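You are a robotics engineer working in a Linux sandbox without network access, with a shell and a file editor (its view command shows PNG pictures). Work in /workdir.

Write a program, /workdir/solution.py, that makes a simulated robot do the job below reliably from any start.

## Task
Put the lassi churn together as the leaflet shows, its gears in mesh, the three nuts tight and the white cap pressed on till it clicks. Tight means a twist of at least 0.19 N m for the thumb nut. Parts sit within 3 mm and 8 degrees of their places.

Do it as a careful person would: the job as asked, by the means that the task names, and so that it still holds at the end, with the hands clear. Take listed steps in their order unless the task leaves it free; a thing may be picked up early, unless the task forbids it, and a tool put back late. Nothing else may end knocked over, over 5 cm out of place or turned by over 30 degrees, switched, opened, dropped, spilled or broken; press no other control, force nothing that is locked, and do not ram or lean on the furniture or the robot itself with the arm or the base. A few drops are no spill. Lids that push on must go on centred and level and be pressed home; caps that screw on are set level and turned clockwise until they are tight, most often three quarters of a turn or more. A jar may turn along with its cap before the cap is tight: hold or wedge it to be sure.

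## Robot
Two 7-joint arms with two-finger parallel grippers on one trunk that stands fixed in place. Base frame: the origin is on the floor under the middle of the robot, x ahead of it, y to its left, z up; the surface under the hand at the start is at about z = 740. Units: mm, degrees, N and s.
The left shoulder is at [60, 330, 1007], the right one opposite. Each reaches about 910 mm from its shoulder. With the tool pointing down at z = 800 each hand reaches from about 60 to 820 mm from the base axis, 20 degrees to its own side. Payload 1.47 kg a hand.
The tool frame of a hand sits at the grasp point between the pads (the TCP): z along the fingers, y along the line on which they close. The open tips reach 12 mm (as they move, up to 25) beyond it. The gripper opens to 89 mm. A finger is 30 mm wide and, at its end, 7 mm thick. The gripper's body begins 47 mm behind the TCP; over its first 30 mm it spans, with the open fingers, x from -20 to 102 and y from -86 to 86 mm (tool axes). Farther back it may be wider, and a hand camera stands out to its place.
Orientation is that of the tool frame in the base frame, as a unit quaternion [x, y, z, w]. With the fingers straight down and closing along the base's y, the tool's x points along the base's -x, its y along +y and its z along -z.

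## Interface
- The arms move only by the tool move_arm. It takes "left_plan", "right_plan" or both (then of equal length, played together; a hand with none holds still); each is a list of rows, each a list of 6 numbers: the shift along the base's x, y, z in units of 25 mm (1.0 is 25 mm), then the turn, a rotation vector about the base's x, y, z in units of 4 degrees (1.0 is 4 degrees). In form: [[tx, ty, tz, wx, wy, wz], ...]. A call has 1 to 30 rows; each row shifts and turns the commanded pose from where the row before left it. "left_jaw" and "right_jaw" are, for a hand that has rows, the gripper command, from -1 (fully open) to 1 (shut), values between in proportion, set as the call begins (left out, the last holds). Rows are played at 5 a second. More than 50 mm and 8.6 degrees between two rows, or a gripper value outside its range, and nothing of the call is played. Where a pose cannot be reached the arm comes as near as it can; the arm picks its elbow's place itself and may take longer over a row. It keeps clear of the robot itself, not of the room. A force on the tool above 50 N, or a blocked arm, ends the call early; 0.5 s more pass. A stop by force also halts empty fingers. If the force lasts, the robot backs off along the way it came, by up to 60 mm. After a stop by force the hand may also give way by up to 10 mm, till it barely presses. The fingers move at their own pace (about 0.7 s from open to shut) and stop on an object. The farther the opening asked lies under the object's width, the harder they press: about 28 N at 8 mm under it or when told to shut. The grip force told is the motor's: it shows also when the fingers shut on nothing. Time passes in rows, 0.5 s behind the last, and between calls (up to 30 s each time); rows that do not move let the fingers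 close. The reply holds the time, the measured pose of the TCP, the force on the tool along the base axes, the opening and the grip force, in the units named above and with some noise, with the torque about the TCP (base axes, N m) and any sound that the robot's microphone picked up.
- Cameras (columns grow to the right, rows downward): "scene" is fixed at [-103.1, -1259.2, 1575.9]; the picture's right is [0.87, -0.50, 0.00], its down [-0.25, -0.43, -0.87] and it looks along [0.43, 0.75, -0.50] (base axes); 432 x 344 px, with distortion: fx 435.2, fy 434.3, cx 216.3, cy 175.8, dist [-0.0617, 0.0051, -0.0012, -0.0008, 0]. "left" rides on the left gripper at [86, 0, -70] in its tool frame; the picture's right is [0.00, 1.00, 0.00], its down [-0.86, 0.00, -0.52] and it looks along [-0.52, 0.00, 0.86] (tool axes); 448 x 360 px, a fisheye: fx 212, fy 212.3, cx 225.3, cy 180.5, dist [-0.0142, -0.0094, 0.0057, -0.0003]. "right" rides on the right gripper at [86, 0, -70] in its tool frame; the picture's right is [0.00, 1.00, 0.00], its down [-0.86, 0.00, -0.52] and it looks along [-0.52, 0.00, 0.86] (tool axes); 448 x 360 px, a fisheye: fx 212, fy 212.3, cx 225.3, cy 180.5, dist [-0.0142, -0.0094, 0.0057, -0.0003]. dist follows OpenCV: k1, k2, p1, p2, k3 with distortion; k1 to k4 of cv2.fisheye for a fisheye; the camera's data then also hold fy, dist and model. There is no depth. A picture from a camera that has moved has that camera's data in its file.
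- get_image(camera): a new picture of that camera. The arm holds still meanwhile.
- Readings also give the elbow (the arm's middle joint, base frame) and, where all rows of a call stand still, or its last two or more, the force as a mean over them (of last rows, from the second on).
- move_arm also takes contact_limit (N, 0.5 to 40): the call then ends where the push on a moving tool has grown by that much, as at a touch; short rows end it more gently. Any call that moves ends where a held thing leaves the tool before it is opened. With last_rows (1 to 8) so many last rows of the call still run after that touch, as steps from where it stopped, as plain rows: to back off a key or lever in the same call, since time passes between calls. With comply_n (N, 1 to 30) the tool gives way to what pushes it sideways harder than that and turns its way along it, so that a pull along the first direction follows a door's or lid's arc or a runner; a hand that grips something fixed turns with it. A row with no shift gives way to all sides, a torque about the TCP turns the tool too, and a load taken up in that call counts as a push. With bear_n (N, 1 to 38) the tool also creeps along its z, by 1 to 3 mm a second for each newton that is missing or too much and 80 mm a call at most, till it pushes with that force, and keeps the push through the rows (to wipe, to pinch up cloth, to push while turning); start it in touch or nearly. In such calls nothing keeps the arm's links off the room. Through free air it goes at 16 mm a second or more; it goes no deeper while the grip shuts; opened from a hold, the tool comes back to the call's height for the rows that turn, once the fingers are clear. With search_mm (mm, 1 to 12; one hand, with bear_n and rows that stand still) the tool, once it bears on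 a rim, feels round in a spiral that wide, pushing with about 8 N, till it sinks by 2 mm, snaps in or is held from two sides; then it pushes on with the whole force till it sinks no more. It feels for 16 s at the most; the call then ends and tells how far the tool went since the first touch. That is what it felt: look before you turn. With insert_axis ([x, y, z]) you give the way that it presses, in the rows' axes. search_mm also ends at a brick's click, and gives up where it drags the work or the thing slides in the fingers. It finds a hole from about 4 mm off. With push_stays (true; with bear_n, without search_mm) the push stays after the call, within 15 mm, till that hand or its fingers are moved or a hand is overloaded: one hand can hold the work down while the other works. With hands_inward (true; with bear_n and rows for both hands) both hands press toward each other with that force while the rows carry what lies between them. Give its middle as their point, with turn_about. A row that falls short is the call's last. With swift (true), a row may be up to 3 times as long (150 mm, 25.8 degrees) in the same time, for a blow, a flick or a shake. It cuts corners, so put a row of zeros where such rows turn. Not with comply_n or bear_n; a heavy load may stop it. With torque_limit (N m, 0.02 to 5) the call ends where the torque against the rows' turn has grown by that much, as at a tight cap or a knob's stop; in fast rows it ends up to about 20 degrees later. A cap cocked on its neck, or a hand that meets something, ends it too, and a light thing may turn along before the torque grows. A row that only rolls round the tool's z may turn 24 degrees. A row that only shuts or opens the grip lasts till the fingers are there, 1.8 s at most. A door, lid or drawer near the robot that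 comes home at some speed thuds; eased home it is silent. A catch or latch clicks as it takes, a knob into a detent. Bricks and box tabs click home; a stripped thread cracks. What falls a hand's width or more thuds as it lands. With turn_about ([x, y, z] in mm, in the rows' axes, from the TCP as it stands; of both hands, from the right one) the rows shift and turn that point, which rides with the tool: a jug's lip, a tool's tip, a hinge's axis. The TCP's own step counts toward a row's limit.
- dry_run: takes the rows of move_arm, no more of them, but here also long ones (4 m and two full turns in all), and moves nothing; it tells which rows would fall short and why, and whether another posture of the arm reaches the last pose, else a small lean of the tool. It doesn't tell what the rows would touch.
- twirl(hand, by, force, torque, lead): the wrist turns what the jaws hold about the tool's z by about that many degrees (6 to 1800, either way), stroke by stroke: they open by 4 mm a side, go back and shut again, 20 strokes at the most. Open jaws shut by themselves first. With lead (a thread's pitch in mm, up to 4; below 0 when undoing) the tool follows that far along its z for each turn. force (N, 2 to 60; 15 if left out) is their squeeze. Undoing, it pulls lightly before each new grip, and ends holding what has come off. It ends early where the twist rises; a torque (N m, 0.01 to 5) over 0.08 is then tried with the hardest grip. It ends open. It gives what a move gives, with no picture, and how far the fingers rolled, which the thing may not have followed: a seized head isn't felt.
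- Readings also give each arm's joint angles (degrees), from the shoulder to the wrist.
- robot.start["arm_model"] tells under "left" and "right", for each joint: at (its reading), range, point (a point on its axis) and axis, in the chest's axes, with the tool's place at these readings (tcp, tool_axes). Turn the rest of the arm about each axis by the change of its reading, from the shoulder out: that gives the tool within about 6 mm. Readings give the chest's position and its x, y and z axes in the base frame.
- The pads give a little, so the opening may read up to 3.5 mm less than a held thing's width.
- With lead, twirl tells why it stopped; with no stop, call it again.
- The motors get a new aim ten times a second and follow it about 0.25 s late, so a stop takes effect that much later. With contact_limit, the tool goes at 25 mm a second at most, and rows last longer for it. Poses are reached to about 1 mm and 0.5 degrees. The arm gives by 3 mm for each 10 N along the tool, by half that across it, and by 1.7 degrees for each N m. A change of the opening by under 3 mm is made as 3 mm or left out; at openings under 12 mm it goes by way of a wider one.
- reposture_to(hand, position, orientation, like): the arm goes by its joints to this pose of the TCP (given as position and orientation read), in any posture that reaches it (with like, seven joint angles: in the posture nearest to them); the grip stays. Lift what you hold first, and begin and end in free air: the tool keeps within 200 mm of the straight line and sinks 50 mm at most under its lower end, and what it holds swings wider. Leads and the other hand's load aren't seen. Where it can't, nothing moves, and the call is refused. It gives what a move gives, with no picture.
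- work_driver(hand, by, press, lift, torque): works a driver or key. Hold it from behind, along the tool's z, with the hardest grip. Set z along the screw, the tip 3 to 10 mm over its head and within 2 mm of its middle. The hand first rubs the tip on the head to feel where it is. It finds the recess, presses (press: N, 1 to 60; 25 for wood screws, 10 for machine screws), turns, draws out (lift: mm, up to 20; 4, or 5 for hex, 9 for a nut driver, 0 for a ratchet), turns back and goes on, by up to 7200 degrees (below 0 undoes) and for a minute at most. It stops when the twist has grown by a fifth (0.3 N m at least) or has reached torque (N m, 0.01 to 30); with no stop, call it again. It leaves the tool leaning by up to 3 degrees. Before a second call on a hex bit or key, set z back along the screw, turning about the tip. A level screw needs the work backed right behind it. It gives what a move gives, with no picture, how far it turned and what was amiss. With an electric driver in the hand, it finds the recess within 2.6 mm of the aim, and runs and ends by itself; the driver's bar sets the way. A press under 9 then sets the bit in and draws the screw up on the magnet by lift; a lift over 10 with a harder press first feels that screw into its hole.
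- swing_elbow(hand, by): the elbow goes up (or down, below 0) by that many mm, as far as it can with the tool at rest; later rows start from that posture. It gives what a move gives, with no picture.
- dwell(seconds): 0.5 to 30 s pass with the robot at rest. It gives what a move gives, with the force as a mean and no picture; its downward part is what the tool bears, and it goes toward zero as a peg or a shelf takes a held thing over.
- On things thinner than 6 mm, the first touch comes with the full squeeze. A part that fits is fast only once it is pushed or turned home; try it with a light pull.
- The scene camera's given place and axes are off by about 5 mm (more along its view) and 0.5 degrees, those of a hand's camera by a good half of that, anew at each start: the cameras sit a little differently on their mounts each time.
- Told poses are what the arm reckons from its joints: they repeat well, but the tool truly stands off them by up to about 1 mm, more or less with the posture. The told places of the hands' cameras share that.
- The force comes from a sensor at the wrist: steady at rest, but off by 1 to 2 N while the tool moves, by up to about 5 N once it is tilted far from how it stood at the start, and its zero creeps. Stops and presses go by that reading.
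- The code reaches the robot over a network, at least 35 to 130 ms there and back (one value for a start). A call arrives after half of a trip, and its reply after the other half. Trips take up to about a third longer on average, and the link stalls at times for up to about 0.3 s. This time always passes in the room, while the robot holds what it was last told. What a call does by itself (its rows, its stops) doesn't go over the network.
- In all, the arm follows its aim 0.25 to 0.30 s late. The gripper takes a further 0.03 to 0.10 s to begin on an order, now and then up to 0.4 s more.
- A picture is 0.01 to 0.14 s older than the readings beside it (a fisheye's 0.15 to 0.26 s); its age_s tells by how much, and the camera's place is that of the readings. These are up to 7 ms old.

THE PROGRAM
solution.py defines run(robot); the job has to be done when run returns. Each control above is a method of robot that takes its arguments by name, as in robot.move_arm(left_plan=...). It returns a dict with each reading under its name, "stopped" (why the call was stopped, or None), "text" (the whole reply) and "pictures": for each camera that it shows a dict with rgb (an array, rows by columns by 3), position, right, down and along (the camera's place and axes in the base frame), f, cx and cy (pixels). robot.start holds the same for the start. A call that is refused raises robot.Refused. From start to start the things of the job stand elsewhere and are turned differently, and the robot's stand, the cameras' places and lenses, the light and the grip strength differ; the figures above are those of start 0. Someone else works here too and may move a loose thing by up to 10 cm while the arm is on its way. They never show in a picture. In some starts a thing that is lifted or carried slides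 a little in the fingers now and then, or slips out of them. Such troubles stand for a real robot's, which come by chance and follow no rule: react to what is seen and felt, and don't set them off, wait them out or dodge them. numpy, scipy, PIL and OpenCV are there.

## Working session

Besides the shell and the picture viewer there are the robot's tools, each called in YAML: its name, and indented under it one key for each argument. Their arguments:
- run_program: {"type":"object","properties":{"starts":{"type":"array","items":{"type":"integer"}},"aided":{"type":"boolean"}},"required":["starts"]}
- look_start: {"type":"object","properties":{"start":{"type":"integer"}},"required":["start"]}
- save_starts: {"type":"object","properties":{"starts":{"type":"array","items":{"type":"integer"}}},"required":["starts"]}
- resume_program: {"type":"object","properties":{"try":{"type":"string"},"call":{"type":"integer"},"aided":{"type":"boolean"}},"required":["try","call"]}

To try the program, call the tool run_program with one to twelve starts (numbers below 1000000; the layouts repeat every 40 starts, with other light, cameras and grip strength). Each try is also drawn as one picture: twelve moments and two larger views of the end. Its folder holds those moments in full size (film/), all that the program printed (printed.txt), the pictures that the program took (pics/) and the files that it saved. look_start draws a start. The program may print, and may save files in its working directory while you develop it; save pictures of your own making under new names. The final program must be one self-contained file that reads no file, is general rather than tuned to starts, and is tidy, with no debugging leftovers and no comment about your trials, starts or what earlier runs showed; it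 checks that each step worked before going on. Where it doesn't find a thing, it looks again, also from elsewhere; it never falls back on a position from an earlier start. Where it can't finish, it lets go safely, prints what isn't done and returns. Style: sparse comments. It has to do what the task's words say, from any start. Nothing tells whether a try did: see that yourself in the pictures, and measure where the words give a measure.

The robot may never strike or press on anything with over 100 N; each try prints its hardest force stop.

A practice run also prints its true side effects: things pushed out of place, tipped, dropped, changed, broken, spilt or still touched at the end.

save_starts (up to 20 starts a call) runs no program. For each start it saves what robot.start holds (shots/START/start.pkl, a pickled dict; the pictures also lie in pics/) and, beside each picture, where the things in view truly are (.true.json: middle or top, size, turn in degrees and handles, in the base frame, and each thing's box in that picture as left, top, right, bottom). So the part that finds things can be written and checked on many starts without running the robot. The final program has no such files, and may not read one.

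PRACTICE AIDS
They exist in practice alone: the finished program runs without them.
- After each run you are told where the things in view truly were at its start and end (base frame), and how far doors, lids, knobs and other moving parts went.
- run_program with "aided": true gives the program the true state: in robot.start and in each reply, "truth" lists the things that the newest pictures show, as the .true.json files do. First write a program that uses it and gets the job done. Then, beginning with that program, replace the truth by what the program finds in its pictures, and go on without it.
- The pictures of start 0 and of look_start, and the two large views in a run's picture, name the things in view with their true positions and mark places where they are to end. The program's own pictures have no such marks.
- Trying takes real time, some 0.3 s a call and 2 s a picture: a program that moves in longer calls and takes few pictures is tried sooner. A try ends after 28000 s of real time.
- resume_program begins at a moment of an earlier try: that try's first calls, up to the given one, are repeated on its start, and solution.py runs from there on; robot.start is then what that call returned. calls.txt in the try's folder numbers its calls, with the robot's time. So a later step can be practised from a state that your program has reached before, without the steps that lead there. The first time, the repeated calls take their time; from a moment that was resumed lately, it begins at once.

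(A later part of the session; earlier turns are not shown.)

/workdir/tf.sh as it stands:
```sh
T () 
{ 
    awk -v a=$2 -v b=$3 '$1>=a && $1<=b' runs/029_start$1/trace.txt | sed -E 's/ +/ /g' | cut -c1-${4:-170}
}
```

```bash
cd /workdir && cat src/j_job.py
```

```text
# ---------------------------------------------------------------- looking, carrying and handling

MOST_SURVEYS = 6


def lookouts(arm, turn_number):
    """Tool poses for views of the arm's half of the table."""
    outside, aside = np.sign(arm.shoulder[1]), polar(135 * turn_number, 60 * bool(turn_number))
    places = (450, 470), (650, 470), (650, 250), (450, 250), (450, 30), (630, 30)
    return [shift(*aside + [x, y * outside + 50, 960]) @ pointing((45 * (turn_number % 3) - 90) * outside) for x, y in places]


class Worker:
    """Finds, takes and puts down parts, with one arm at a time."""

    def __init__(self, robot):
        self.robot = robot
        self.arms = self.left, self.right = Arm(robot, 'left'), Arm(robot, 'right')
        self.bench = None
        self.focus = None  # where the next part is looked for first
        self.surveys = 0

    @contextlib.contextmanager
    def attempt(self, topic):
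        """Reports a step that does not work out, and goes on after it."""
        try:
            yield
        except (Mishap, self.robot.Refused) as trouble:
            print(f'{topic}: {trouble}')

    def begin(self):
        for arm in sorted(self.arms, key=lambda arm: abs(arm.pose[1, 3])):
            arm.swing(arm.rest)
        views = []
        for arm in self.arms:
            for goal in lookouts(arm, 0):
                arm.move(goal, pace=45, opening=89)
                views.append(arm.look())
            arm.move(arm.rest, pace=45)
            own = [view for view in views if view.camera is arm.camera]
            calibrate(own)
            learn_colours(own)
        self.bench = Bench(views)

    def survey(self):
        """Looks the table over again, from other places each time."""
        self.surveys += 1
        views, room = [], Room(self.bench)
        for arm in [arm for arm in self.arms if not arm.held]:
            for base in lookouts(arm, self.surveys):
                tools = [shift(z=rise) @ base for rise in (-50, -25, 0, 25)]
                tools = [tool for tool in tools if room.hand_gap(tool, 89, 16) > 50 and arm.reaches(tool)]
                if tools:
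                    self.travel(arm, tools[0], None if arm.opening > 87 else 89)
                    views.append(arm.look())
        if self.surveys % 2:
            self.bench.dismissed.clear()
        self.bench.take_stock(views)
        if self.bench.wanted('shaft'):
            self.bench.seek_shaft(views)

    def park(self, *arms):
        for arm in arms:
            if np.linalg.norm(between(arm.aim, arm.rest)) > 10:
                self.carry(arm, arm.rest)

    def travel(self, arm, goal, opening=None):
        self.park(*[other for other in self.arms if other is not arm])
        self.carry(arm, goal, opening)

    def carry(self, arm, goal, opening=None):
        far = apart(arm.aim[:3, 3], goal[:3, 3]) > 170
        route = plan_route(Room(self.bench), arm, goal, {arm.opening, opening or arm.opening}, 900 if far else TABLE)
        stopped = arm.move(*route, pace=42)
        if not stopped and (far or abs(arm.joints - arm.posture(route[-1], roll_room=1)).max() > 20):
            stopped = arm.swing(route[-1])
        if not stopped and opening is not None:
            arm.set_fingers(opening)
        if not stopped and np.linalg.norm(between(arm.aim, goal)) > 0.1:
            stopped = arm.move(goal, pace=20)
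        self.check_hold(arm)
        if stopped or np.linalg.norm(between(arm.pose, goal)) > 6:
            arm.barred = arm.barred[-3:] + [goal]
            arm.back_off()
            raise Mishap(f'the {arm.side} arm was held up on its way')

    def check_hold(self, arm):
        if arm.held and arm.opening < max(arm.grip.width - 6, arm.grip.width / 2):
            part, arm.held = Part(arm.held.kind, arm.pose @ arm.held.pose), None
            arm.set_fingers(arm.grip.width)
            self.miss(part)
            raise Slip(f'the {part.kind} slipped out of the fingers')

    def miss(self, part):
        """Notes where to look first for a part that has got away."""
        self.focus = np.r_[part.middle[:2], self.bench.ground(part.middle)]
        self.bench.dismissed.clear()
        self.bench.suspect(part.kind, self.focus)

    def look_at(self, arm, bases, points, others=()):
        """Two views of some points from different sides, taken near one of the tool poses `bases`."""
        room, opening = Room(self.bench), arm.opening if arm.held else 89
        steps = np.array(list(itertools.product((-120, -60, -30, 0, 30, 60), (-120, -75, -45, 0, 45, 75, 120), (0, 30, 65, 110))))
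        tools = np.array([shift(*step) @ base for base in bases for step in apply(turn(z=heading_of(base)), steps)])
        costs = np.add.outer([0.001 * np.linalg.norm(between(arm.aim, base)[3:]) + 1 + base[2, 2] for base in bases],
                             np.linalg.norm(steps * [0.003, 0.002, 0.004], axis=1)).ravel()
        usable = arm.may_reach(tools)
        usable[usable] = room.hand_gap(tools[usable], opening, 16, arm.held) > 14.5
        trials = []
        for k in itertools.islice((k for k in np.argsort(costs) if usable[k] and arm.reaches(tools[k])), 150):
            sight = arm.sight.moved(tools[k], opening, arm.held)
            line = sight.pose[:3, 3] - points.mean(axis=0)
            trials.append((tools[k], 1.5 * sight.shows(points, others, 3).mean() - costs[k] - 0.001 * np.linalg.norm(line), unit(line)))
        if not trials:
            raise Mishap(f'the {arm.side} arm has no view of {points.mean(axis=0).round()}')
        first, _, line = best_of(trials)
        second, _ = best_of((tool, merit + min(np.linalg.norm(other - line), 0.55) + tool[:3, 0] @ first[:3, 0])
                            for tool, merit, other in trials)
        views = []
        for tool in sorted((first, second), key=lambda tool: apart(tool[:3, 3], arm.aim[:3, 3])):
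            self.travel(arm, tool, None if arm.opening > opening - 2 else opening)
            views.append(arm.look())
        return views

    def nearest_arms(self, point):
        """The empty hands, the handiest first."""
        return sorted((arm for arm in self.arms if not arm.held), key=lambda arm: max(apart(arm.shoulder, point), 560)
                      + 0.1 * apart(arm.shoulder, point) - 40 * (apart(arm.aim[:3, 3], point) < 150))

    def inspect(self, part):
        """Looks closely at a loose part and brings the bench up to date; looks again if it lay well aside."""
        bench = self.bench
        for _ in range(2):
            middle = part.middle
            girth = 55 if not part.sure and apart(middle, bench.pot.middle) < 1 else part.shape.girth
            bases = [shift(*middle[:2], max(middle[2] + 55, 830) + 30 * bench.in_pot(middle)) @ pointing(heading, pitch) @ shift(-15)
                     for heading in range(0, 360, 45) for pitch in (0, -25)]
            around = np.r_[middle + polar(ANY_WAY, girth + 12), apply(part.pose, part.shape.bulk[:24])]
            bench.measure(part, self.look_at(self.nearest_arms(middle)[0], bases, around, bench.built[:5]))
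            if part not in bench.loose or apart(part.middle, middle) < 25:
                return

    def locate(self, kind):
        bench = self.bench
        while self.surveys < MOST_SURVEYS:
            hideouts = [apply(bench.pot.pose, 3 * UP)] * (kind in ('shaft', 'star', 'sleeve'))
            for _ in range(7):
                if hideouts and not bench.candidates(kind, self.focus):
                    bench.suspect(kind, hideouts.pop())
                for part in bench.candidates(kind, self.focus)[:1]:
                    try:
                        self.inspect(part)
                    except Mishap:
                        bench.dismiss(part)
                        raise
                    if part in bench.loose and part.kind == kind:
                        return part
            self.survey()
        raise Mishap(f'the {kind} is not to be seen')

    def take(self, arm, part, grip):
        tool = part.pose @ grip.approach
        back = way_in(tool)
        self.travel(arm, shift(*26 * back) @ tool, grip.opening)
        view = arm.look()
        pose, score = refit(part, [view], (3, 3, 0.1, 0.1, 0.1, 2), self.bench.screens(part))
        if score < 0.2 or part.kind in PATCH and overlap(part.kind, pose, view) < (0.1 if part.kind in WHITE else 0.4):
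            raise Mishap(f'the {part.kind} is no longer where it was')
        tool = pose @ grip.approach
        arm.move(shift(*20 * back) @ tool)
        if self.lower(arm, tool, pace=4) > 2.5:
            arm.move(shift(*26 * back) @ tool)
            raise Mishap(f'the fingers do not get round the {part.kind}')
        arm.set_fingers(0)
        if not -4.5 < arm.opening - grip.width < 3:
            if arm.opening < 2:
                self.bench.dismiss(part)
            arm.set_fingers(grip.opening)
            arm.move(shift(*26 * back) @ tool)
            raise Mishap(f'the fingers missed the {part.kind}')
        hold = inverse(arm.pose) @ tool
        arm.held, arm.grip = Part(part.kind, shift(hold[0, 3], 0, hold[2, 3]) @ inverse(grip.hold)), grip

    def pick_up(self, arm, part, grip):
        self.take(arm, part, grip)
        self.bench.remove(part)
        arm.origin = arm.pose @ arm.held.pose
        view = arm.look().moved(np.eye(4), arm.opening)
        pose, arm.clarity = refit(arm.held, [view], (1.5, 1.5, 0.1, 0.1, 0.1, 2 if part.kind in PERIOD else 0.1), spread=1)
        if arm.clarity > 0.2 and apart(pose @ grip.hold[:, 3], arm.held.pose @ grip.hold[:, 3]) < 2.5:
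            arm.held.pose = pose
        arm.rise(28, pace=7)
        self.check_hold(arm)

    def lower(self, arm, tool, pace=2.0, force=3):
        """Goes toward a pose till the hand touches something; tells how far above it the hand stays."""
        for _ in range(3):
            before = arm.pose[2, 3]
            if not arm.move(tool, pace=pace, contact_limit=force) or min(before - arm.pose[2, 3], arm.pose[2, 3] - tool[2, 3] - 1) < 1.5:
                break
        self.check_hold(arm)
        return arm.pose[2, 3] - tool[2, 3]

    def let_go(self, arm, spare=9):
        part = Part(arm.held.kind, arm.pose @ arm.held.pose)
        arm.held = None
        arm.set_fingers(arm.grip.width + spare)
        arm.move(shift(*24 * way_in(arm.aim)) @ arm.aim, pace=8)
        return part

    def set_down(self, arm, goal):
        tool = goal @ arm.grip.hold
        self.travel(arm, shift(z=24) @ tool)
        self.lower(arm, tool, pace=3)
        self.bench.loose.append(self.let_go(arm, 20))
        self.focus = goal[:3, 3]

    def move_aside(self, part, taker=None, shun=None):
        """Stands a part on a roomy spot where the arm `taker` can take it well; tells whether a way to do so was found."""
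        def suits(goal):
            return part.kind != 'shaft' or any(grips(Part(part.kind, goal), room, taker or arm, True))

        room = Room(self.bench, [part])
        poses = [part.pose]
        if part.kind in REVERSIBLE and tilt_of(part.pose) > 60:
            poses.append(reversed_pose(part.kind, part.pose))
        for arm in self.nearest_arms(part.middle):
            spots = self.bench.free_spots(part, [arm.shoulder, (taker or arm).shoulder], shun)
            for pose in poses:
                part.pose = pose
                for grip in itertools.islice(grips(part, room, arm, False), 60):
                    goal = plan_setting_down(part, room, arm, grip, spots, suits)
                    if goal is not None:
                        self.pick_up(arm, part, grip)
                        self.set_down(arm, goal)
                        return True
        return False

    def unload(self, *arms):
        """Puts down whatever the hands hold, on a free spot or else where it came from."""
        for arm in arms or self.arms:
            if arm.held:
                part = Part(arm.held.kind, arm.pose @ arm.held.pose)
                spots = self.bench.free_spots(part, [arm.shoulder]) * (part.kind != 'shaft')
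                goal = plan_setting_down(part, Room(self.bench), arm, arm.grip, spots)
                self.set_down(arm, arm.origin if goal is None else goal)


# ---------------------------------------------------------------- the assembly

STEPS = ['shaft', 'star', 'sleeve', 'star', 'deck', 'small gear', 'middle gear', 'large gear',
         'spacer', 'spacer', 'spacer', 'cover', 'nut', 'nut', 'nut', 'crank', 'cap']
# How far above its seat a part meets the peg or hole that it goes on.
ENTRY = {'shaft': 20, 'deck': 18, 'small gear': 14, 'middle gear': 13, 'large gear': 13, 'spacer': 32, 'cover': 35,
         'nut': 12, 'crank': 19, 'cap': 7}
ON_SHAFT = 'star', 'sleeve', 'deck'
SHAFT_LENGTH, THREAD, PITCH = 98.0, 7.5, 1.25
TIGHT = 0.19
REACH = 688.0


def meshing(gear, kind, place):
    """The pose at a place in which a gear of this kind meshes with another."""
    way = bearing(place - gear.pose[:3, 3])
    return shift(*place) @ turn(z=way + 180 + (180 + (way - yaw_of(gear.pose)) * TEETH[gear.kind]) / TEETH[kind])


class Assembler(Worker):
    accepted_strain = REACH + 12

    def work(self):
        self.begin()
        pot = self.bench.pot
        pot.pose = min((pot.pose, pot.pose @ turn(z=180)),
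                       key=lambda pose: max(self.strain(pose), REACH - 15) + 0.05 * abs(wrap(yaw_of(pose) + 90)))
        for _ in range(len(STEPS) + 8):
            if not self.to_do():
                return
            self.see_through(self.to_do()[0])
        raise Mishap('the work keeps coming apart')

    def to_do(self):
        return STEPS[len(self.bench.built) - 1:] if self.bench else STEPS

    def see_through(self, kind):
        bench, to_do = self.bench, self.to_do()
        self.focus, self.surveys = bench.boards[0].middle, 0
        bench.dismissed, self.left.barred, self.right.barred = [], [], []
        for _ in range(16):
            with self.attempt(kind):
                self.unload()
                if self.strain(bench.pot.pose) > self.accepted_strain:
                    self.slide_pot()
                self.install(kind)
            if self.to_do() != to_do:
                return
            if self.surveys >= MOST_SURVEYS:
                break
        raise Mishap(f'the {kind} could not be fitted')

    def strain(self, pot):
        """How far the arms have to reach, at the most, with the pot in this pose."""
        right = [apart(self.right.shoulder, point) for point in apply(pot, STUDS)]
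        left = [apart(self.left.shoulder, point) for point in apply(pot, [SPOUT, LARGE_PIN])]
        return max(right + left)

    def plan_slide(self, clear_of, stuck):
        """The shift of the pot that serves best: short, on the bare table and with little in its way."""
        bench, pot = self.bench, self.bench.pot

        def trouble(step):
            rim = pot.pose[:3, 3] + polar(ANY_WAY, 87) + np.linspace(0.25, 1, 4)[:, None, None] * step
            crowding = sum(max(168 - apart(pot.middle + step, point), 0) for point in clear_of)
< truncated lines 315-376 >
...count, pot = len(bench.fitted(kind)), bench.pot.pose
        if kind == 'shaft':
            return [pot @ shift(z=5.7) @ turn(z=yaw) for yaw in QUARTERS]
        if kind == 'deck':
            return [pot @ shift(z=RIM + 4)]
        shaft = level(bench.fitted('shaft')[0].pose)
        if kind in ('star', 'sleeve'):
            seat = shaft @ shift(z=24.3 + 14 * len(bench.fitted('star')) + 16 * len(bench.fitted('sleeve')))
            return [seat @ turn(z=yaw) for yaw in (QUARTERS if kind == 'star' else ANY_WAY)]
        deck = bench.fitted('deck')[0].pose
        if kind == 'small gear':
            return [deck @ turn(z=yaw_of(shaft) - yaw_of(deck) + yaw) for yaw in QUARTERS]
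        if kind in TEETH:
            seat = meshing(bench.built[-1], kind, apply(deck, MIDDLE_PIN if kind == 'middle gear' else LARGE_PIN))
            seats = [seat @ turn(z=yaw) for yaw in np.arange(0, 360, 360 / TEETH[kind])]
            return [seat for seat in seats if kind == 'middle gear' or abs(wrap(yaw_of(seat) - yaw_of(deck), 90)) <= 10]
        if kind in ('spacer', 'nut'):
            return [deck @ shift(*STUDS[count] + 20 * (kind == 'nut') * UP) @ turn(z=yaw) for yaw in ANY_WAY]
        if kind == 'cover':
            return [deck @ shift(*LARGE_PIN + 16 * UP)]
        gear = shift(*apply(deck, LARGE_PIN)) @ turn(z=yaw_of(bench.fitted('large gear')[0].pose))
        if kind == 'crank':
            seats = [gear @ shift(z=32) @ turn(z=yaw) for yaw in QUARTERS]
            return sorted(seats, key=lambda seat: abs(wrap(yaw_of(seat) - yaw_of(deck) + 90)))
        return [gear @ shift(z=44.5) @ turn(z=yaw) for yaw in ANY_WAY]

    def entry(self, kind):
        return ENTRY.get(kind) or self.bench.fitted('shaft')[0].pose[2, 3] + SHAFT_LENGTH - self.seats(kind)[0][2, 3]

    def install(self, kind):
        """Fits the next part of this kind, or first makes it easier to take."""
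        part = self.locate(kind)
        seats, room = self.seats(kind), Room(self.bench, [part])
        for choice in [seats[:1], seats] if kind == 'crank' else [seats]:
            for arm in self.nearest_arms(part.middle):
                plan = plan_fitting(part, room, arm, choice, self.entry(kind), 4 if kind in REVERSIBLE else 0)
                if plan:
                    self.pick_up(arm, part, plan[0])
                    self.fit_held(arm, plan[1])
                    return
        fitter = min(self.arms, key=lambda arm: apart(arm.shoulder, part.middle) + 1e3 * (apart(arm.shoulder, seats[0][:3, 3]) > REACH + 10))
        if not self.move_aside(part, fitter):
            self.make_room(part, fitter)

    def make_room(self, part, fitter):
        """Clears away what keeps the hands from a part."""
        bench = self.bench
        if bench.in_pot(part.middle) and bench.fitted('shaft'):
            return self.fish_out(part)
        if 80 < apart(part.middle, bench.pot.middle) < 160 and any(grips(part, Room(bench, [part, *bench.built]), fitter, False)):
            self.slide_pot([part.middle])
            self.inspect(part)
            if part not in bench.loose or self.move_aside(part, fitter):
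                return
        for other in sorted(bench.loose, key=lambda other: apart(other.middle, part.middle) - other.shape.girth):
            if other is not part and other in bench.loose and apart(other.middle, part.middle) < 100 + other.shape.girth:
                self.inspect(other)
                if other not in bench.loose or self.move_aside(other, shun=lambda p: np.linalg.norm(p - part.middle[:2], axis=2) < 120):
                    return
        bench.dismiss(part)
        raise Mishap(f'there is no way to take the {part.kind}')

    def fish_out(self, part):
        """One hand lifts out the shaft, with what is on it, while the other takes a part from the bottom of the pot."""
        bench, arm = self.bench, self.left
        shaft, *riders = bench.built[1:]
        self.watch_churn(arm)
        plan = plan_fitting(shaft, Room(bench, [shaft]), arm, [level(shaft.pose)], ENTRY['shaft'], 0)
        if not plan:
            raise Mishap('the shaft cannot be lifted out')
        self.pick_up(arm, shaft, plan[0])
        self.park(arm)
        for _ in range(4):
            with self.attempt(part.kind):
                if part in bench.loose:
                    self.inspect(part)
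                if part in bench.loose:
                    self.move_aside(part)
        self.unload(self.right)
        if arm.held:
            self.fit_held(arm, plan[1])
            for rider in riders:
                self.confirm(arm, Part(rider.kind, bench.built[1].pose @ inverse(level(shaft.pose)) @ rider.pose))

    def fit_held(self, arm, seat):
        kind = arm.held.kind
        try:
            for _ in range(3):
                seat = self.line_up(arm, seat)
                if self.insert(arm, seat):
                    break
                arm.rise((shift(z=self.entry(kind) + 8) @ seat @ inverse(arm.held.pose) - arm.aim)[2, 3], pace=5)
                self.check_hold(arm)
            else:
                raise Mishap(f'the {kind} does not go on')
        except Slip:
            # What is lost right over its seat may well have dropped onto it.
            if kind in ('nut', 'cap') or apart(self.focus, Part(kind, seat).middle) > 8:
                raise
            self.bench.loose.pop()
            arm.rise(24, pace=8)
            arm.set_fingers(45)
        else:
            if kind == 'nut':
                self.tighten(arm)
            elif kind == 'cap':
                self.press_home(arm, seat)
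            else:
                seat = shift(*seat[:3, 3]) @ turn(z=yaw_of(self.let_go(arm).pose))
        self.confirm(arm, Part(kind, seat))

    def line_up(self, arm, seat):
        """Measures the churn and the held part with the same camera, and brings the part over its seat."""
        bench, held = self.bench, arm.held
        entry = self.entry(held.kind)
        for lift in 16, 36:
            seat = min(self.seats(held.kind), key=lambda other: abs(wrap(yaw_of(other) - yaw_of(seat))))
            points = apply(seat, np.r_[polar(ANY_WAY[::2], 7) + entry * UP, polar(ANY_WAY[::2], 14) + (entry - 12) * UP])
            points = np.r_[points, apply(bench.pot.pose, polar(ANY_WAY[::3], 85) + RIM * UP)]
            views = self.look_at(arm, [shift(z=entry + lift) @ seat @ inverse(held.pose)], points)
            if bench.measure_churn(views):
                break
        else:
            self.unload()
            self.survey()
            raise Mishap('the churn has been moved')
        self.measure_held(arm, views)
        seat = min(self.seats(held.kind), key=lambda other: abs(wrap(yaw_of(other) - yaw_of(seat))))
        self.travel(arm, shift(*self.mouth(held.kind) + (entry + 8) * UP) @ seat @ inverse(held.pose))
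        return seat

    def measure_held(self, arm, views):
        """Finds how far the held part has slid down or swung between the pads."""
        held = arm.held
        in_hand = [view.moved(np.eye(4), view.opening) for view in views[-1:]]
        pivot, down = shift(z=tip_reach(arm.opening) - 5), -arm.aim[2, :3]
        swings = (0, -6, 6) if held.shape.radius > 45 else (0,)
        twist = 3 if held.kind in PERIOD else 0.1
        slack = 0.15 + 3 * abs(down[0]), 0.5, 3, 0.1, 2 if len(swings) > 1 else 0.1, twist
        colour = None if held.kind in (*WHITE, 'deck') else held.colour
        trials = [fit(held.shape, held.pose, in_hand, (0.15, 0.5, 0.02, 0.02, 0.02, twist), colour, reaches=(2, 1, 0.5))]
        for slide, swing in itertools.product((0, 1.5, 3, 4.5, 6, 8), swings):
            start = shift(*slide * down) @ pivot @ turn(y=swing) @ inverse(pivot) @ held.pose
            pose, score = fit(held.shape, start, in_hand, slack, colour, reaches=(2, 1, 0.5))
            if np.linalg.norm(between(held.pose, pose)[[0, 2, 4]] / [1.5, 1.5, 3]) > 1:
                trials.append((pose, score - 0.04))
        pose, score = best_of(trials)
        if score < 0.55 * arm.clarity or abs(between(held.pose, pose)[4]) > 8:
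            raise Mishap(f'the {held.kind} has slid in the fingers')
        held.pose = pose

    def mouth(self, kind):
        """How far the free top of the shaft leans aside, for the parts that go over it."""
        if kind not in ON_SHAFT:
            return np.zeros(3)
        return self.bench.fitted('shaft')[0].pose[:3, 2] * [SHAFT_LENGTH, SHAFT_LENGTH, 0]

    def insert(self, arm, seat):
        """Lowers the held part onto its seat, feeling for the way where it is held up; tells whether it got there."""
        kind = arm.held.kind
        entry, rest = self.entry(kind), {'nut': THREAD, 'cap': 2}.get(kind, 0)

        def lower_to(height, pace=2.0):
            tool = shift(z=seat[2, 3] + height - 1.5 - (arm.aim @ arm.held.pose)[2, 3]) @ arm.aim
            return self.lower(arm, tool, pace, 3 if kind in ON_SHAFT else 6) - 1.5

        def feel(width):
            arm.play(np.zeros((3, 6)), bear_n=4, search_mm=width, insert_axis=[0, 0, -1])

        def try_steps(steps, height, width=0.0):
            start = arm.aim @ arm.held.pose
            for x, y, yaw in steps:
                arm.rise(3)
                arm.move(nudged(start, [x, y, 3, 0, 0, yaw]) @ inverse(arm.held.pose))
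                if width and lower_to(height) > 2.7:
                    feel(width)
                if lower_to(height) < 2.7:
                    return True
            return False

        ring = [(*polar(way, radius)[:2], 0) for radius in (1.7, 3.2) for way in np.arange(0, 350, 102 / radius)]
        if kind in ON_SHAFT:
            turns = [(0, 0, yaw) for yaw in (6, -6, 13, -13)] * (kind == 'star')
            if lower_to(entry - 5.5) > 2 and not try_steps(turns[:2] + ring + turns[2:], entry - 6.5):
                return False
            arm.move(shift(*(seat - arm.aim @ arm.held.pose)[:2, 3]) @ arm.aim, pace=1, contact_limit=3)
            if kind != 'deck':
                return lower_to(0, pace=4) < entry - 18
        left = lower_to(rest)
        if left > 2.5:
            self.measure_held(arm, [arm.look()])
            left = lower_to(rest)
        for _ in range(3):
            if left < 2.5:
                return True
            if kind in ('nut', 'cap'):
                return try_steps(ring, rest)
            if kind == 'crank' and 7 < left < 14:
                return try_steps([(0, 0, yaw) for yaw in (0, 6, -6, 0, 13, -13, 24, -24, 36, -36)], rest, 1.8)
            feel(3.5)
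            before, left = left, lower_to(rest)
            if kind in TEETH and left > max(before - 2, 2.5):
                step = 7 if kind == 'small gear' else 60 / TEETH[kind]
                return try_steps([(0, 0, sense * k * step) for k in (1, 2, 3) for sense in (1, -1)], rest)
        return left < 2.5

    def tighten(self, arm):
        """Runs the nut down its stud, stroke by stroke, till it bears the twist that is asked for."""
        width, turned = arm.grip.width, 0.0
        height = arm.aim[2, 3]
        arm.held = None
        try:
            for _ in range(14):
                arm.set_fingers(width + 12)
                arm.roll(arm.roll_room()[0])
                sunk = min(turned / 360 * PITCH, THREAD)
                arm.move(shift(*arm.aim[:2, 3], height - sunk) @ pointing(heading_of(arm.aim)))
                arm.set_fingers(0)
                if abs(arm.opening - width) > 3:
                    raise Mishap('the nut has come off its stud')
                before = arm.joints[6]
                resisted = arm.roll(arm.roll_room()[1], torque_limit=0.12)
                turned += abs(arm.joints[6] - before)
                if resisted and any(self.prove_tight(arm, width, TIGHT + spare) for spare in (0.03, 0.005)):
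                    return
            raise Mishap('the nut does not get tight')
        finally:
            arm.set_fingers(width + 12)
            arm.rise(24, pace=8)

    def prove_tight(self, arm, width, torque):
        arm.set_fingers(width + 12)
        arm.roll(arm.roll_room()[0])
        arm.set_fingers(0)
        if not arm.roll(90, spin=4, torque_limit=torque):
            return False
        # A stop by torque lets the wrist spring back, so the pads slip forward once more.
        arm.roll(120, spin=12)
        return True

    def press_home(self, arm, seat):
        """Presses the cap till it clicks, first as it is held, then with the shut fingers."""
        def clicked():
            return any(sound in arm.text for sound in ('snap', 'click'))

        arm.play(np.zeros((6, 6)), bear_n=18)
        done = clicked()
        cap = self.let_go(arm)
        for force in 28, 38, 38:
            if not done:
                arm.set_fingers(0)
                top = shift(*cap.pose[:2, 3], seat[2, 3] + cap.shape.high[2] - 1 + tip_reach(0)) @ pointing(heading_of(arm.aim))
                arm.move(shift(z=10) @ top)
                self.lower(arm, top)
                arm.play(np.zeros((10, 6)), bear_n=force)
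                done = clicked()
                arm.rise(20, pace=8, opening=40, rest=3)
        if not done:
            raise Mishap('the cap does not click')

    def confirm(self, arm, part):
        """Checks in a picture that the part sits where it should."""
        bench = self.bench
        others = bench.built[:1] if part.kind in ('shaft', 'star', 'sleeve') else bench.built[-4:]
        slack = {'shaft': (1, 1, 0.1, 2, 2, 1), 'crank': (2, 2, 0.1, 5, 5, 3)}.get(part.kind, (2, 2, 0.1, 0.1, 0.1, 3))
        if part.kind == 'crank':
            part.pose = part.pose @ turn(y=9)  # droops till the cap holds it
        views = [arm.look()]
        for _ in range(3):
            pose, score = refit(part, views, slack, others)
            coloured = part.kind not in PATCH or part.kind in WHITE or max(overlap(part.kind, pose, view) for view in views) > 0.35
            if score > 0.22 and coloured and apart(pose[:3, 3], part.pose[:3, 3]) < 4:
                if part.kind in TEETH or part.kind == 'deck':
                    part.pose = shift(*pose[:2, 3], part.pose[2, 3]) @ turn(z=yaw_of(pose))
                bench.add_to_churn(part)
                return
            views = self.look_at(arm, [shift(z=10) @ arm.aim], apply(part.pose, part.shape.bulk[:40]), bench.built[:1])
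            on_pot = inverse(bench.pot.pose) @ part.pose
            bench.measure_churn(views, True)
            part.pose = bench.pot.pose @ on_pot
        self.miss(part)
        raise Mishap(f'the {part.kind} is not on its seat')


def run(robot):
    assembler = Assembler(robot)
    with assembler.attempt('Stopped'):
        assembler.work()
    if assembler.bench:
        with assembler.attempt('Putting down'):
            assembler.unload()
        with assembler.attempt('Drawing back'):
            assembler.park(*assembler.arms)
    print(f'Not fitted: {", ".join(assembler.to_do())}.' if assembler.to_do() else 'The churn is put together.')
```

```bash
cd /workdir && sed -n 308,380p src/j_job.py
```

```text
    def plan_slide(self, clear_of, stuck):
        """The shift of the pot that serves best: short, on the bare table and with little in its way."""
        bench, pot = self.bench, self.bench.pot

        def trouble(step):
            rim = pot.pose[:3, 3] + polar(ANY_WAY, 87) + np.linspace(0.25, 1, 4)[:, None, None] * step
            crowding = sum(max(168 - apart(pot.middle + step, point), 0) for point in clear_of)
            crowding += 0.1 * sum(max(140 - apart(pot.middle + step, part.middle), 0) for part in bench.loose)
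            overreach = max(self.strain(shift(*step) @ pot.pose) - REACH + 8, 0) * (0.1 if clear_of else 1)
            barred = rim[..., 0].min() < bench.front + 20 or step[0] > 0 and bench.leaflet_distance(rim).min() < 15
            return (np.linalg.norm(step) + 8 * (overreach + crowding) + 60 * (bench.ground(rim) == BOARD).sum() + 1e4 * barred
                    + sum(2000 if part in stuck else 70 for part in bench.in_the_way(step)))

        return min(lifted(np.mgrid[-240:141:10, -200:201:10].reshape(2, -1).T, 0), key=trouble)

    def slide_pot(self, clear_of=()):
        """Slides the pot along the table till every seat is within reach, or away from some points."""
        bench, pot = self.bench, self.bench.pot
        stuck = bench.candidates('shaft', pot.middle)
        for _ in range(5):
            step = self.plan_slide(clear_of, stuck)
            if not clear_of:
                self.accepted_strain = max(self.accepted_strain, self.strain(shift(*step) @ pot.pose) + 12) + 2
                if self.strain(pot.pose) < self.accepted_strain:
                    return
            if not bench.in_the_way(step):
                return self.drag_pot(step)
            track = pot.pose[:2, 3] + np.linspace(0, 1, 6)[:, None, None, None] * step[:2]
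            for part in bench.in_the_way(step):
                if part in bench.loose:
                    self.inspect(part)
                if part in bench.in_the_way(step):
                    self.move_aside(part, shun=lambda places: np.linalg.norm(places - track, axis=-1).min(axis=0) < 150)
                    stuck.append(part)
        raise Mishap('there is no room to slide the pot')

    def drag_pot(self, step):
        bench, pot = self.bench, self.bench.pot
        handle = (bench.fitted('deck') or [pot])[0]
        room = Room(bench, [handle])

        def lag(grip):
            tool = handle.pose @ grip.hold
            return tool[2, 2] - unit((tool - pot.pose)[:2, 3]) @ unit(step[:2])

        for arm in self.nearest_arms(pot.middle):
            self.watch_churn(arm)
            for grip in sorted(itertools.islice(grips(handle, room, arm, True), 150), key=lag):
                tool = handle.pose @ grip.hold
                if arm.reaches(*[shift(*share * step + lift * UP) @ tool for share, lift in ((0.5, 0), (1, 0), (1, 25))]):
                    self.take(arm, handle, grip)
                    start = arm.pose
                    arm.move(shift(*step) @ arm.aim, pace=5, contact_limit=25)
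                    bench.shift_churn(shift(*(arm.pose - start)[:2, 3]))
                    self.let_go(arm, 20)
                    return self.watch_churn(arm)
        raise Mishap('the pot cannot be slid along')

    def watch_churn(self, arm):
        middle = apply(self.bench.pot.pose, RIM * UP)
        bases = [shift(*middle + 85 * UP) @ pointing(heading) @ shift(-30) for heading in range(0, 360, 45)]
        if not self.bench.measure_churn(self.look_at(arm, bases, middle + polar(ANY_WAY, 90)), True):
            self.survey()
            raise Mishap('the pot has been moved')

    def seats(self, kind):
        """The poses in which the next part of this kind may sit."""
        bench = self.bench
        count, pot = len(bench.fitted(kind)), bench.pot.pose
        if kind == 'shaft':
            return [pot @ shift(z=5.7) @ turn(z=yaw) for yaw in QUARTERS]
        if kind == 'deck':
            return [pot @ shift(z=RIM + 4)]
```

```bash
cd /workdir && cat src/f_bench.py
```

```text
# ---------------------------------------------------------------- the bench

class Bench:
    """What is known of the table and the things on it."""

    def __init__(self, views):
        self.chart = chart = Chart((250, -720), (1100, 760), 2.0)
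        self.fine_chart = Chart((250, -720), (1000, 760), 1.0)
        self.loose, self.built = [], []
        self.dismissed = []  # places where a patch of colour turned out not to be the part
        (bare,), seen = chart.lay(views, TABLE + 1, lambda view: [view.mask('table wood blend')])
        seen = seen > 0.003
        rows = (bare * seen).sum(axis=1) / (seen.sum(axis=1) + 1)
        self.front = chart.places[np.argmax(ndimage.minimum_filter1d(rows, 7) > 0.5), 0, 0] - 6
        strange = np.float32((1 - bare) * seen * (chart.places[..., 0] > self.front + 30))
        (_, self.leaflet), = stencil(chart, strange, block(140, 430, 0, 0, (70, 0)).outline, np.arange(-20, 21, 2.0), border=10)
        self.clutter = np.zeros(bare.shape, bool)
        self.take_stock(views)
        strange = ndimage.binary_closing((strange > 0.55) | ~seen, np.ones((5, 5))) & ~self.covered(chart.places, 45)
        strange &= (self.leaflet_distance(chart.places) > 30) & (self.ground(np.dstack([chart.places, bare]), 5) == TABLE)
        lumps = ndimage.binary_dilation(ndimage.binary_opening(strange, np.ones((31, 31))), iterations=40, mask=strange)
        self.clutter = ndimage.binary_dilation(lumps, iterations=7)
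        self.loose = [part for part in self.loose if self.on_table(part.middle)]
        self.track(chart, views)

    def take_stock(self, views):
        """Finds everything anew in views of the whole table."""
        self.boards = find_boards(self.chart, views)
        self.loose = [part for part in self.loose if part.kind not in ('deck', 'cover', 'shaft', *WHITE)]
        if self.fitted('deck'):
            deck = self.fitted('deck')[0]
            pose, score = find_plate('deck', Chart(deck.middle - 220, deck.middle + 220, 2.0), views, self.on_table, deck.pose[2, 3])
            if score > 0.3:
                self.shift_churn(level(pose) @ inverse(level(deck.pose)))
        else:
            pose, score = find_pot(self.chart, views, self.on_table)
            if score < 0.25:
                raise Mishap('the pot is not to be seen')
            if self.built:
                pose = pose @ turn(z=180 * round((yaw_of(self.pot.pose) - yaw_of(pose)) / 180))
                self.shift_churn(pose @ inverse(self.pot.pose))
            else:
                self.built.append(Part('pot', pose))
        for kind, z in ('deck', BOARD + 12), ('cover', BOARD + 6):
            if self.wanted(kind):
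                pose, score = find_plate(kind, self.chart, views, lambda p: self.on_table(p) & ~self.covered(p, 4), z)
                if score > 0.28:
                    self.loose.append(Part(kind, pose))
        if self.wanted('shaft'):
            self.suspect('shaft', apply(self.boards[0].pose, HOLDER))
        self.track(self.chart, views)

    def track(self, chart, views):
        """Forgets the small parts that the views no longer show, and notes those that are new."""
        tidy = self.tidied(views)
        (bare,), seen = chart.lay(tidy, BOARD, lambda view: [view.mask('table wood blend')])
        bare[seen < 0.003] = 0.5
        open_ground = self.on_table(chart.places) & ~self.covered(chart.places, 3) & (seen > 0.01)
        for kinds in [[kind] for kind in PAINT if kind in PATCH and kind not in WHITE] + [['crank'], WHITE]:
            if not any(map(self.wanted, kinds)):
                continue
            size = int((2 * PATCH.get(kinds[0], 25) + 36) / chart.cell)
            found = spots(kinds[0], chart, tidy, (TABLE + 8, BOARD + 8), ndimage.uniform_filter(bare, size))
            found = [spot for spot in found if chart.at(open_ground, spot[1])] + self.strays(kinds[0], views)
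            found.sort(key=lambda spot: -spot[0])
            self.loose = [part for part in self.loose if part.kind not in kinds or not chart.holds(part.middle, 25)
                          or chart.at(seen, part.middle + polar(np.arange(0, 360, 60), 15)).min() < 0.1
                          or any(apart(part.middle, point) < 0.5 * part.shape.radius + 6 for _, point in found)]
            for score, point in found:
                lacking = sum(map(self.wanted, kinds)) > sum(part.kind in kinds for part in self.loose)
                known = [part.middle for part in self.loose if part.shape.radius < 60] + self.dismissed
                if (score > 0.42 or lacking and score > 0.17) and all(apart(point, other) > 15 for other in known):
                    self.suspect(kinds[0], point - 8 * UP)

    def tidied(self, views):
        """The views with nothing in them but the open table: no churn, leaflet or floor."""
        tall = np.maximum(self.heights(self.chart, self.boards + self.loose), (TABLE + RIM) * self.in_pot(self.chart.places))
        tall = cv2.dilate(tall, np.ones((3, 3))) + ~self.on_table(self.chart.places, 7)
        return [view.without(self.chart, tall) for view in views]

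    def strays(self, kind, views):
        """Patches of a part that has fallen into the pot, or onto the deck or the cover."""
        found = []
        for base in (self.fitted('deck') or [self.pot]) + [part for part in self.loose if part.kind in ('deck', 'cover')]:
            chart = Chart(base.middle - 110, base.middle + 110, 2.0)
            heights = base.pose[2, 3] + np.array([8, 26] if base in self.built else [8])
            if kind not in WHITE and (base.kind != 'pot' or kind == 'star'):
                found += [(score, point) for score, point in spots(kind, chart, views, heights, np.ones(chart.places.shape[:2]))
                          if apart(point, base.middle) < 95 and all(apart(point, part.middle) > 15 for part in self.fitted(kind))]
        return [(0.4 * min(score, 1), point) for score, point in found]

    def suspect(self, kind, place):
        self.loose.append(Part(kind, shift(*place - SHAPES[kind].middle * [1, 1, 0]), False))

    def remove(self, part):
        """Forgets a part that has been picked up, and what has been fitted after it."""
        if part in self.built:
            del self.built[self.built.index(part):]
        else:
            self.loose.remove(part)

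    def add_to_churn(self, part):
        self.built.append(part)
        self.loose = [other for other in self.loose if self.wanted(other.kind) or other.kind in WHITE]

    def dismiss(self, part):
        self.loose = [other for other in self.loose if other is not part]
        self.dismissed.append(part.middle)

    def measure(self, part, views):
        """Measures a loose part and its neighbours in close views; one that is not there is forgotten."""
        middle = part.middle
        for board in self.boards:
            if box_distance(apply(inverse(board.pose), middle), board.shape.low, board.shape.high) < 60:
                board.pose, _ = fit(board.shape, board.pose, views, (2, 2, 0.01, 0.01, 0.01, 0.7), 'wood', reaches=(4, 2, 1))
        if part.kind in ('shaft', 'deck', 'cover'):
            self.measure_large(part, views)
        else:
            self.identify(part, views)
        if part not in self.loose:
            self.track(Chart(middle - 150, middle + 150, 2.0), views)
        for other in list(self.loose):
            if not other.sure and other.kind != 'shaft' and apart(other.middle, middle) < 45 + other.shape.girth:
                self.identify(other, views, keep=True)
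        ranked = self.built + sorted(self.loose, key=lambda other: (other is not part, not other.sure))
        self.loose = [other for other in self.loose if not any(
            first.kind == other.kind and np.linalg.norm(first.middle - other.middle) < 9 for first in ranked[:ranked.index(other)])]

    def identify(self, part, views, keep=False):
        if part.kind == 'sleeve' and self.in_pot(part.middle):
            pose, score = self.scan('sleeve', views, self.pot.middle, 68)
            score, kind = score + 0.1, part.kind
        else:
            kinds = [kind for kind in WHITE if self.wanted(kind)] if part.kind in WHITE else [part.kind]
            if part.kind in (*WHITE, 'spacer') and apart(part.middle, self.pot.middle) > 86:
                views = self.tidied(views)
            pose, score, kind = best_of((*recognise(kind, views, part.middle, self.ground), kind) for kind in kinds)
        if score > 0.6:
            part.become(kind, pose)
        elif not keep:
            self.dismiss(part)

    def scan(self, kind, views, point, reach):
        places = Chart(point - reach, point + reach, 3.0).places
        free = self.on_table(places) & (self.in_pot(places, -4) | ~self.covered(places, 1)) & (self.leaflet_distance(places) > 14)
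        places = [place for place in places[free] if apart(place, point) < reach and all(apart(place, other) > 12 for other in self.dismissed)]
        places = np.reshape(places, (-1, 2))
        return scan(kind, views, lifted(places, self.ground(lifted(places, 0))), self.built)

    def seek_shaft(self, views):
        pose, score = self.scan('shaft', views, (self.boards[0].middle + self.pot.middle) / 2, 380)
        if score > 0.42:
            self.loose.append(Part('shaft', pose))

    def measure_large(self, part, views):
        if part.kind == 'shaft':
            holder = self.boards[0].pose @ shift(*HOLDER)
            pose, score = best_of(refit(Part('shaft', holder @ turn(z=yaw)), views, (3, 3, 0.3, 1, 1, 8), self.boards[:1], 3)
                                  for yaw in range(0, 90, 30))
            pose = squared('shaft', pose, views, np.arange(-44, 45, 2.0), self.boards[:1])
            if score < 0.4:
                lying, agreement = self.scan('shaft', views, part.middle, 50 if part.sure else 150)
                pose, score = best_of([(pose, score), (lying, agreement - 0.2)])
        else:
            pose, score = refit(part, views, (4, 4, 3, 5, 5, 4), spread=4)
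            if score < 0.33:
                chart = Chart(part.middle - 200, part.middle + 200, 2.0)
                pose, score = best_of([(pose, score)] + [find_plate(part.kind, chart, views, self.on_table, z)
                                                         for z in (BOARD + 6, part.pose[2, 3], part.pose[2, 3] + 25)])
        if score > 0.28:
            part.become(part.kind, pose)
        else:
            self.dismiss(part)

    def measure_churn(self, views, shaken=False):
        """Measures what is built so far; tells whether it is still there."""
        base = (self.fitted('deck') or self.built)[0]
        first = self.built.index(base)
        slack, others = (2, 2, 0.7, 0.1, 0.1, 2), self.built[first + 1:] * bool(first)
        pose, score = refit(base, views, slack, others, 3)
        if base is self.pot:
            if shaken or apart(pose[:3, 3], base.pose[:3, 3]) > 4:
                pose, score = fit(base.shape, turned_by_ears(pose, views, range(-20, 21)), views, slack, reaches=(1, 0.5))
        elif shaken or score < 0.4:
            pose, score = best_of(fit(base.shape, pose @ turn(z=yaw), views, slack, None, others, (2.5, 1, 0.5)) for yaw in range(-12, 13, 4))
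        if score < 0.25:
            return False
        self.shift_churn(shift(z=base.pose[2, 3] - pose[2, 3]) @ level(pose) @ inverse(level(base.pose)))
        last = self.built[-1]
        if last.kind in ('shaft', 'star', 'sleeve'):
            self.built[1].pose, _ = refit(self.built[1], views, (0.5, 0.5, 0.05, 2, 2, 1), [self.pot, *self.built[2:]])
        elif last.kind in TEETH:
            last.pose, _ = refit(last, views, (1, 1, 0.05, 0.05, 0.05, 4), self.built[first + 1:-1])
        elif not self.wanted('nut') and self.wanted('crank'):
            gear = self.fitted('large gear')[0]
            gear.pose = shift(*apply(base.pose, LARGE_PIN)) @ turn(z=yaw_of(gear.pose))
            gear.pose = squared(gear.kind, gear.pose, views, np.arange(-44, 45, 2.0), self.fitted('cover'))
        return True

    def screens(self, part):
        """The things that may hide some of a loose part."""
        return self.boards[:part.kind == 'shaft'] + self.built[:5] * (part in self.loose)

    def candidates(self, kind, near):
        """The loose parts that may be of this kind, the nearest first."""
        found = [part for part in self.loose if part.kind == kind or not part.sure and {kind, part.kind} <= {*WHITE}]
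        return sorted(found, key=lambda part: apart(part.middle, near))

    @property
    def pot(self):
        return self.built[0]

    def fitted(self, kind):
        return [part for part in self.built if part.kind == kind]

    def wanted(self, kind):
        return COUNT.get(kind, 1) - len(self.fitted(kind))

    def shift_churn(self, change):
        for part in self.built:
            part.pose = change @ part.pose

    def in_the_way(self, step):
        """The loose parts that the pot would run into if it were slid by this much."""
        track = self.pot.pose[:2, 3] + np.linspace(0, 1, 6)[:, None, None] * step[:2]
        gaps = [np.linalg.norm(apply(part.pose, part.shape.hull)[:, :2] - track, axis=2).min(axis=1) for part in self.loose]
        return [part for part, gap in zip(self.loose, gaps) if gap.min() < min(94 + part.shape.girth * (not part.sure), gap[0] - 1)]

    def leaflet_distance(self, points):
        """Level distance from the ground that the leaning leaflet covers."""
        local = (points[..., :2] - self.leaflet[:2, 3]) @ self.leaflet[:2, :2]
        return box_distance(local, np.array([0, -220]), np.array([400, 220]))

    def on_table(self, points, from_edge=-4):
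        within = abs(points[..., 1] - np.mean([board.pose[1, 3] for board in self.boards])) < 570
        return within & (points[..., 0] > self.front + from_edge) & (self.leaflet_distance(points) > 4) & ~self.chart.at(self.clutter, points)

    def in_pot(self, points, grow=0):
        return (np.linalg.norm(points[..., :2] - self.pot.middle[:2], axis=-1) < 78 + grow) & (self.wanted('deck') > 0)

    def covered(self, points, margin):
        """Which points lie under or by the pot, the deck or the cover."""
        heights = paint(self.chart, [part for part in self.built + self.loose if part.shape.radius > 60])
        return self.chart.at(ndimage.distance_transform_edt(heights <= TABLE) * self.chart.cell, points) < margin

    def ground(self, points, grow=0):
        """Height of the flat support under points, with the supports' edges moved out by `grow`."""
        height = TABLE + 3 * self.in_pot(points, grow)
        for board in self.boards:
            inside = abs(apply(inverse(board.pose), points)[..., :2]) < board.shape.high[:2] - 1 + grow
            height = np.where(inside.all(axis=-1), BOARD, height)
        for deck in self.fitted('deck'):
            height = np.where(np.linalg.norm((points - deck.pose[:3, 3])[..., :2], axis=-1) < 86 + grow, deck.pose[2, 3], height)
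        return height

    def heights(self, chart, without):
        heights = paint(chart, [part for part in self.boards + self.built + self.loose if part not in without])
        local = (chart.places - self.leaflet[:2, 3]) @ self.leaflet[:2, :2]
        leaflet = np.clip((local[..., 0] + 3) / 0.43, 0, 280) * (abs(local[..., 1]) < 222)
        return np.float32(np.maximum(heights, TABLE + np.maximum(leaflet, 45 * self.chart.at(self.clutter, chart.places))))

    def free_spots(self, part, shoulders, shun=None):
        """Roomy flat places for setting a part down within reach of these shoulders, the best first."""
        places, heights = self.chart.places, self.heights(self.chart, [part])
        steps = ndimage.maximum_filter(heights, 3) > ndimage.minimum_filter(heights, 3) + 1
        steps |= (places[..., 0] < self.front + 30) | (abs(places[..., 1] - self.pot.pose[1, 3]) > 440)
        if shun is not None:
            steps |= shun(places)
        flat, roomy, open_air = (ndimage.distance_transform_edt(~blocked) * self.chart.cell
                                 for blocked in (steps, heights > BOARD + 9, heights > BOARD + 40))
        size = 25 if part.kind == 'shaft' else part.shape.girth
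        merit = np.minimum(flat - size, 22) + 0.6 * np.minimum(roomy - size, 55) + 0.3 * np.minimum(open_air, 120)
        merit[flat < size + 5] = -1e4
        for shoulder in shoulders:
            reach = np.linalg.norm(places - shoulder[:2], axis=2)
            merit -= 0.05 * abs(reach - 500) + 1e4 * ((reach > 690) | (reach < 330))
        found = []
        for _ in range(8):
            cell = np.unravel_index(np.argmax(merit), merit.shape)
            if merit[cell] > -1e3:
                found.append(np.r_[places[cell], heights[cell]])
            merit[np.linalg.norm(places - places[cell], axis=2) < 45] = -1e4
        return found


def paint(chart, parts):
    """The heights of these parts over the table."""
    patches = []
    for part in parts:
        for prism in part.shape.solids if part.sure else [disc(part.shape.girth + 4, 0, part.shape.high[2] + 8, part.shape.middle)]:
            corners = apply(part.pose, np.vstack([lifted(prism.outline, z) for z in (prism.z0, prism.z1)]))
            hull = cv2.convexHull(np.int32((corners[:, :2] - chart.low)[:, ::-1] / chart.cell * 8))
            patches.append((corners[:, 2].max(), hull, part.kind == 'pot' and prism is part.shape.solids[0]))
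    heights = np.full(chart.places.shape[:2], TABLE, np.float32)
    for top, hull, hollow in sorted(patches, key=lambda patch: patch[0]):
        cv2.fillConvexPoly(heights, hull, TABLE + 4 if hollow else top, shift=3)
        if hollow:
            cv2.polylines(heights, [hull], True, top, int(4 / chart.cell), shift=3)
    return heights
```

```bash
cd /workdir && . ./tf.sh; T 149 305 345 200; echo; T 144 915 965 230
```

```text
 305 469 measure_held => d[ 0. 0.2 -0. -0. 0. -0. ]
 306 471 lower => 10.8 at [538.9 180.7 864.5] h-154 t0 F[ 0.8 -1.2 -1. ]
 307 475 > move_arm {'bear_n': 4, 'search_mm': 3.5, 'insert_axis': [0, 0, -1]} the left tool went since the first touch: [1.4, -1.3, -9.7] | stopped in row 3 (left hand): it sank and bears again, or i
 308 476 lower => 0.9 at [540. 179.1 854.7] h-154 t0 F[-0.3 -0.3 0.1]
 308 476 insert => True
 312 480 refit => deck [312] d[ 1.6 -1.8 -0.1 0. -0.1 0.6] s0.56
 312 480 see_through ======== small gear real 691
 321 491 recognise => small gear [318, 321] [531.3 11.9 750. ] y42.7 t0.0 s0.82
 321 491 locate => small gear real 711
 321 491 take left small gear [530.2 10.1 785.4] h-122 t5 skew -0 hold [-2. -0.5 35.4] h-165 t5 w19 o35
 326 501 refit => small gear [326] d[ 0.3 -0.1 -0. 0. 0. 0. ] s0.01 ov0.00
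 326 501 PRINT small gear: the small gear is no longer where it was
 334 510 recognise => small gear [331, 334] [531.1 11.9 750. ] y43.1 t0.0 s0.80
 334 510 locate => small gear real 732
 334 510 take left small gear [530. 10.2 785.4] h-122 t5 skew -0 hold [-2. -0.5 35.4] h-165 t5 w19 o35
 339 519 refit => small gear [339] d[ 0.1 -0.2 0. 0. 0. 0. ] s0.01 ov0.00
 339 519 PRINT small gear: the small gear is no longer where it was

 916 1508 recognise => cap [913, 916] [ 558. -286.4 750. ] y3.4 t0.0 s0.88
 916 1508 locate => cap real 2734
 916 1508 take right cap [ 558. -286.4 777.5] h-87 t0 skew 0 hold [ 0. 0. 27.5] h-90 t0 w17.8 o33.8
 921 1514 refit => cap [921] d[-0.1 0.3 0. -0. -0. 0. ] s0.53 ov0.59
 923 1517 lower => 0.3 at [ 557.8 -286. 777.8] h-87 t0 F[ 0.7 0.3 -0.2]
 924 1519 take => w17.7 F[1. 0.2 0.1] grip 24.8
 926 1520 refit => HELD cap [926] d[-0. -0.9 0. 0. -0. 0. ] s0.41
 934 1529 refit => deck [931, 934] d[1.5 2.2 0.2 0.1 0. 0.2] s0.65
 934 1529 measure_held => d[-0. -0.2 -0. -0. 0. 0. ]
 936 1532 insert [598.4 -85.9 874.5] y3.5 t0.0 mouth [0. 0.] off [ 0.2 -0.6 0.2]
 937 1534 > move_arm {'contact_limit': 6} heard: snap | stopped in row 8 (right hand): touch
 938 1536 lower => -0.1 at [599.9 -85.2 902.5] h-87 t0 F[ 0. 0.4 -0.4]
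 938 1536 insert => True
 943 1545 > move_arm {} stopped in row 1 (right hand): the held thing left the tool
 944 1546 lower => 0.8 at [599.9 -85.2 915.1] h-87 t0 F[ 0.7 -0.3 -0.1]
 949 1555 lower => 0.8 at [599.7 -85.2 915.1] h-87 t0 F[ 0. -0.2 1.4]
 954 1563 lower => -7.8 at [599.4 -85.6 906.5] h-86 t0 F[ 3.6 0.2 -0.9]
 956 1568 PRINT cap: the cap does not click
```

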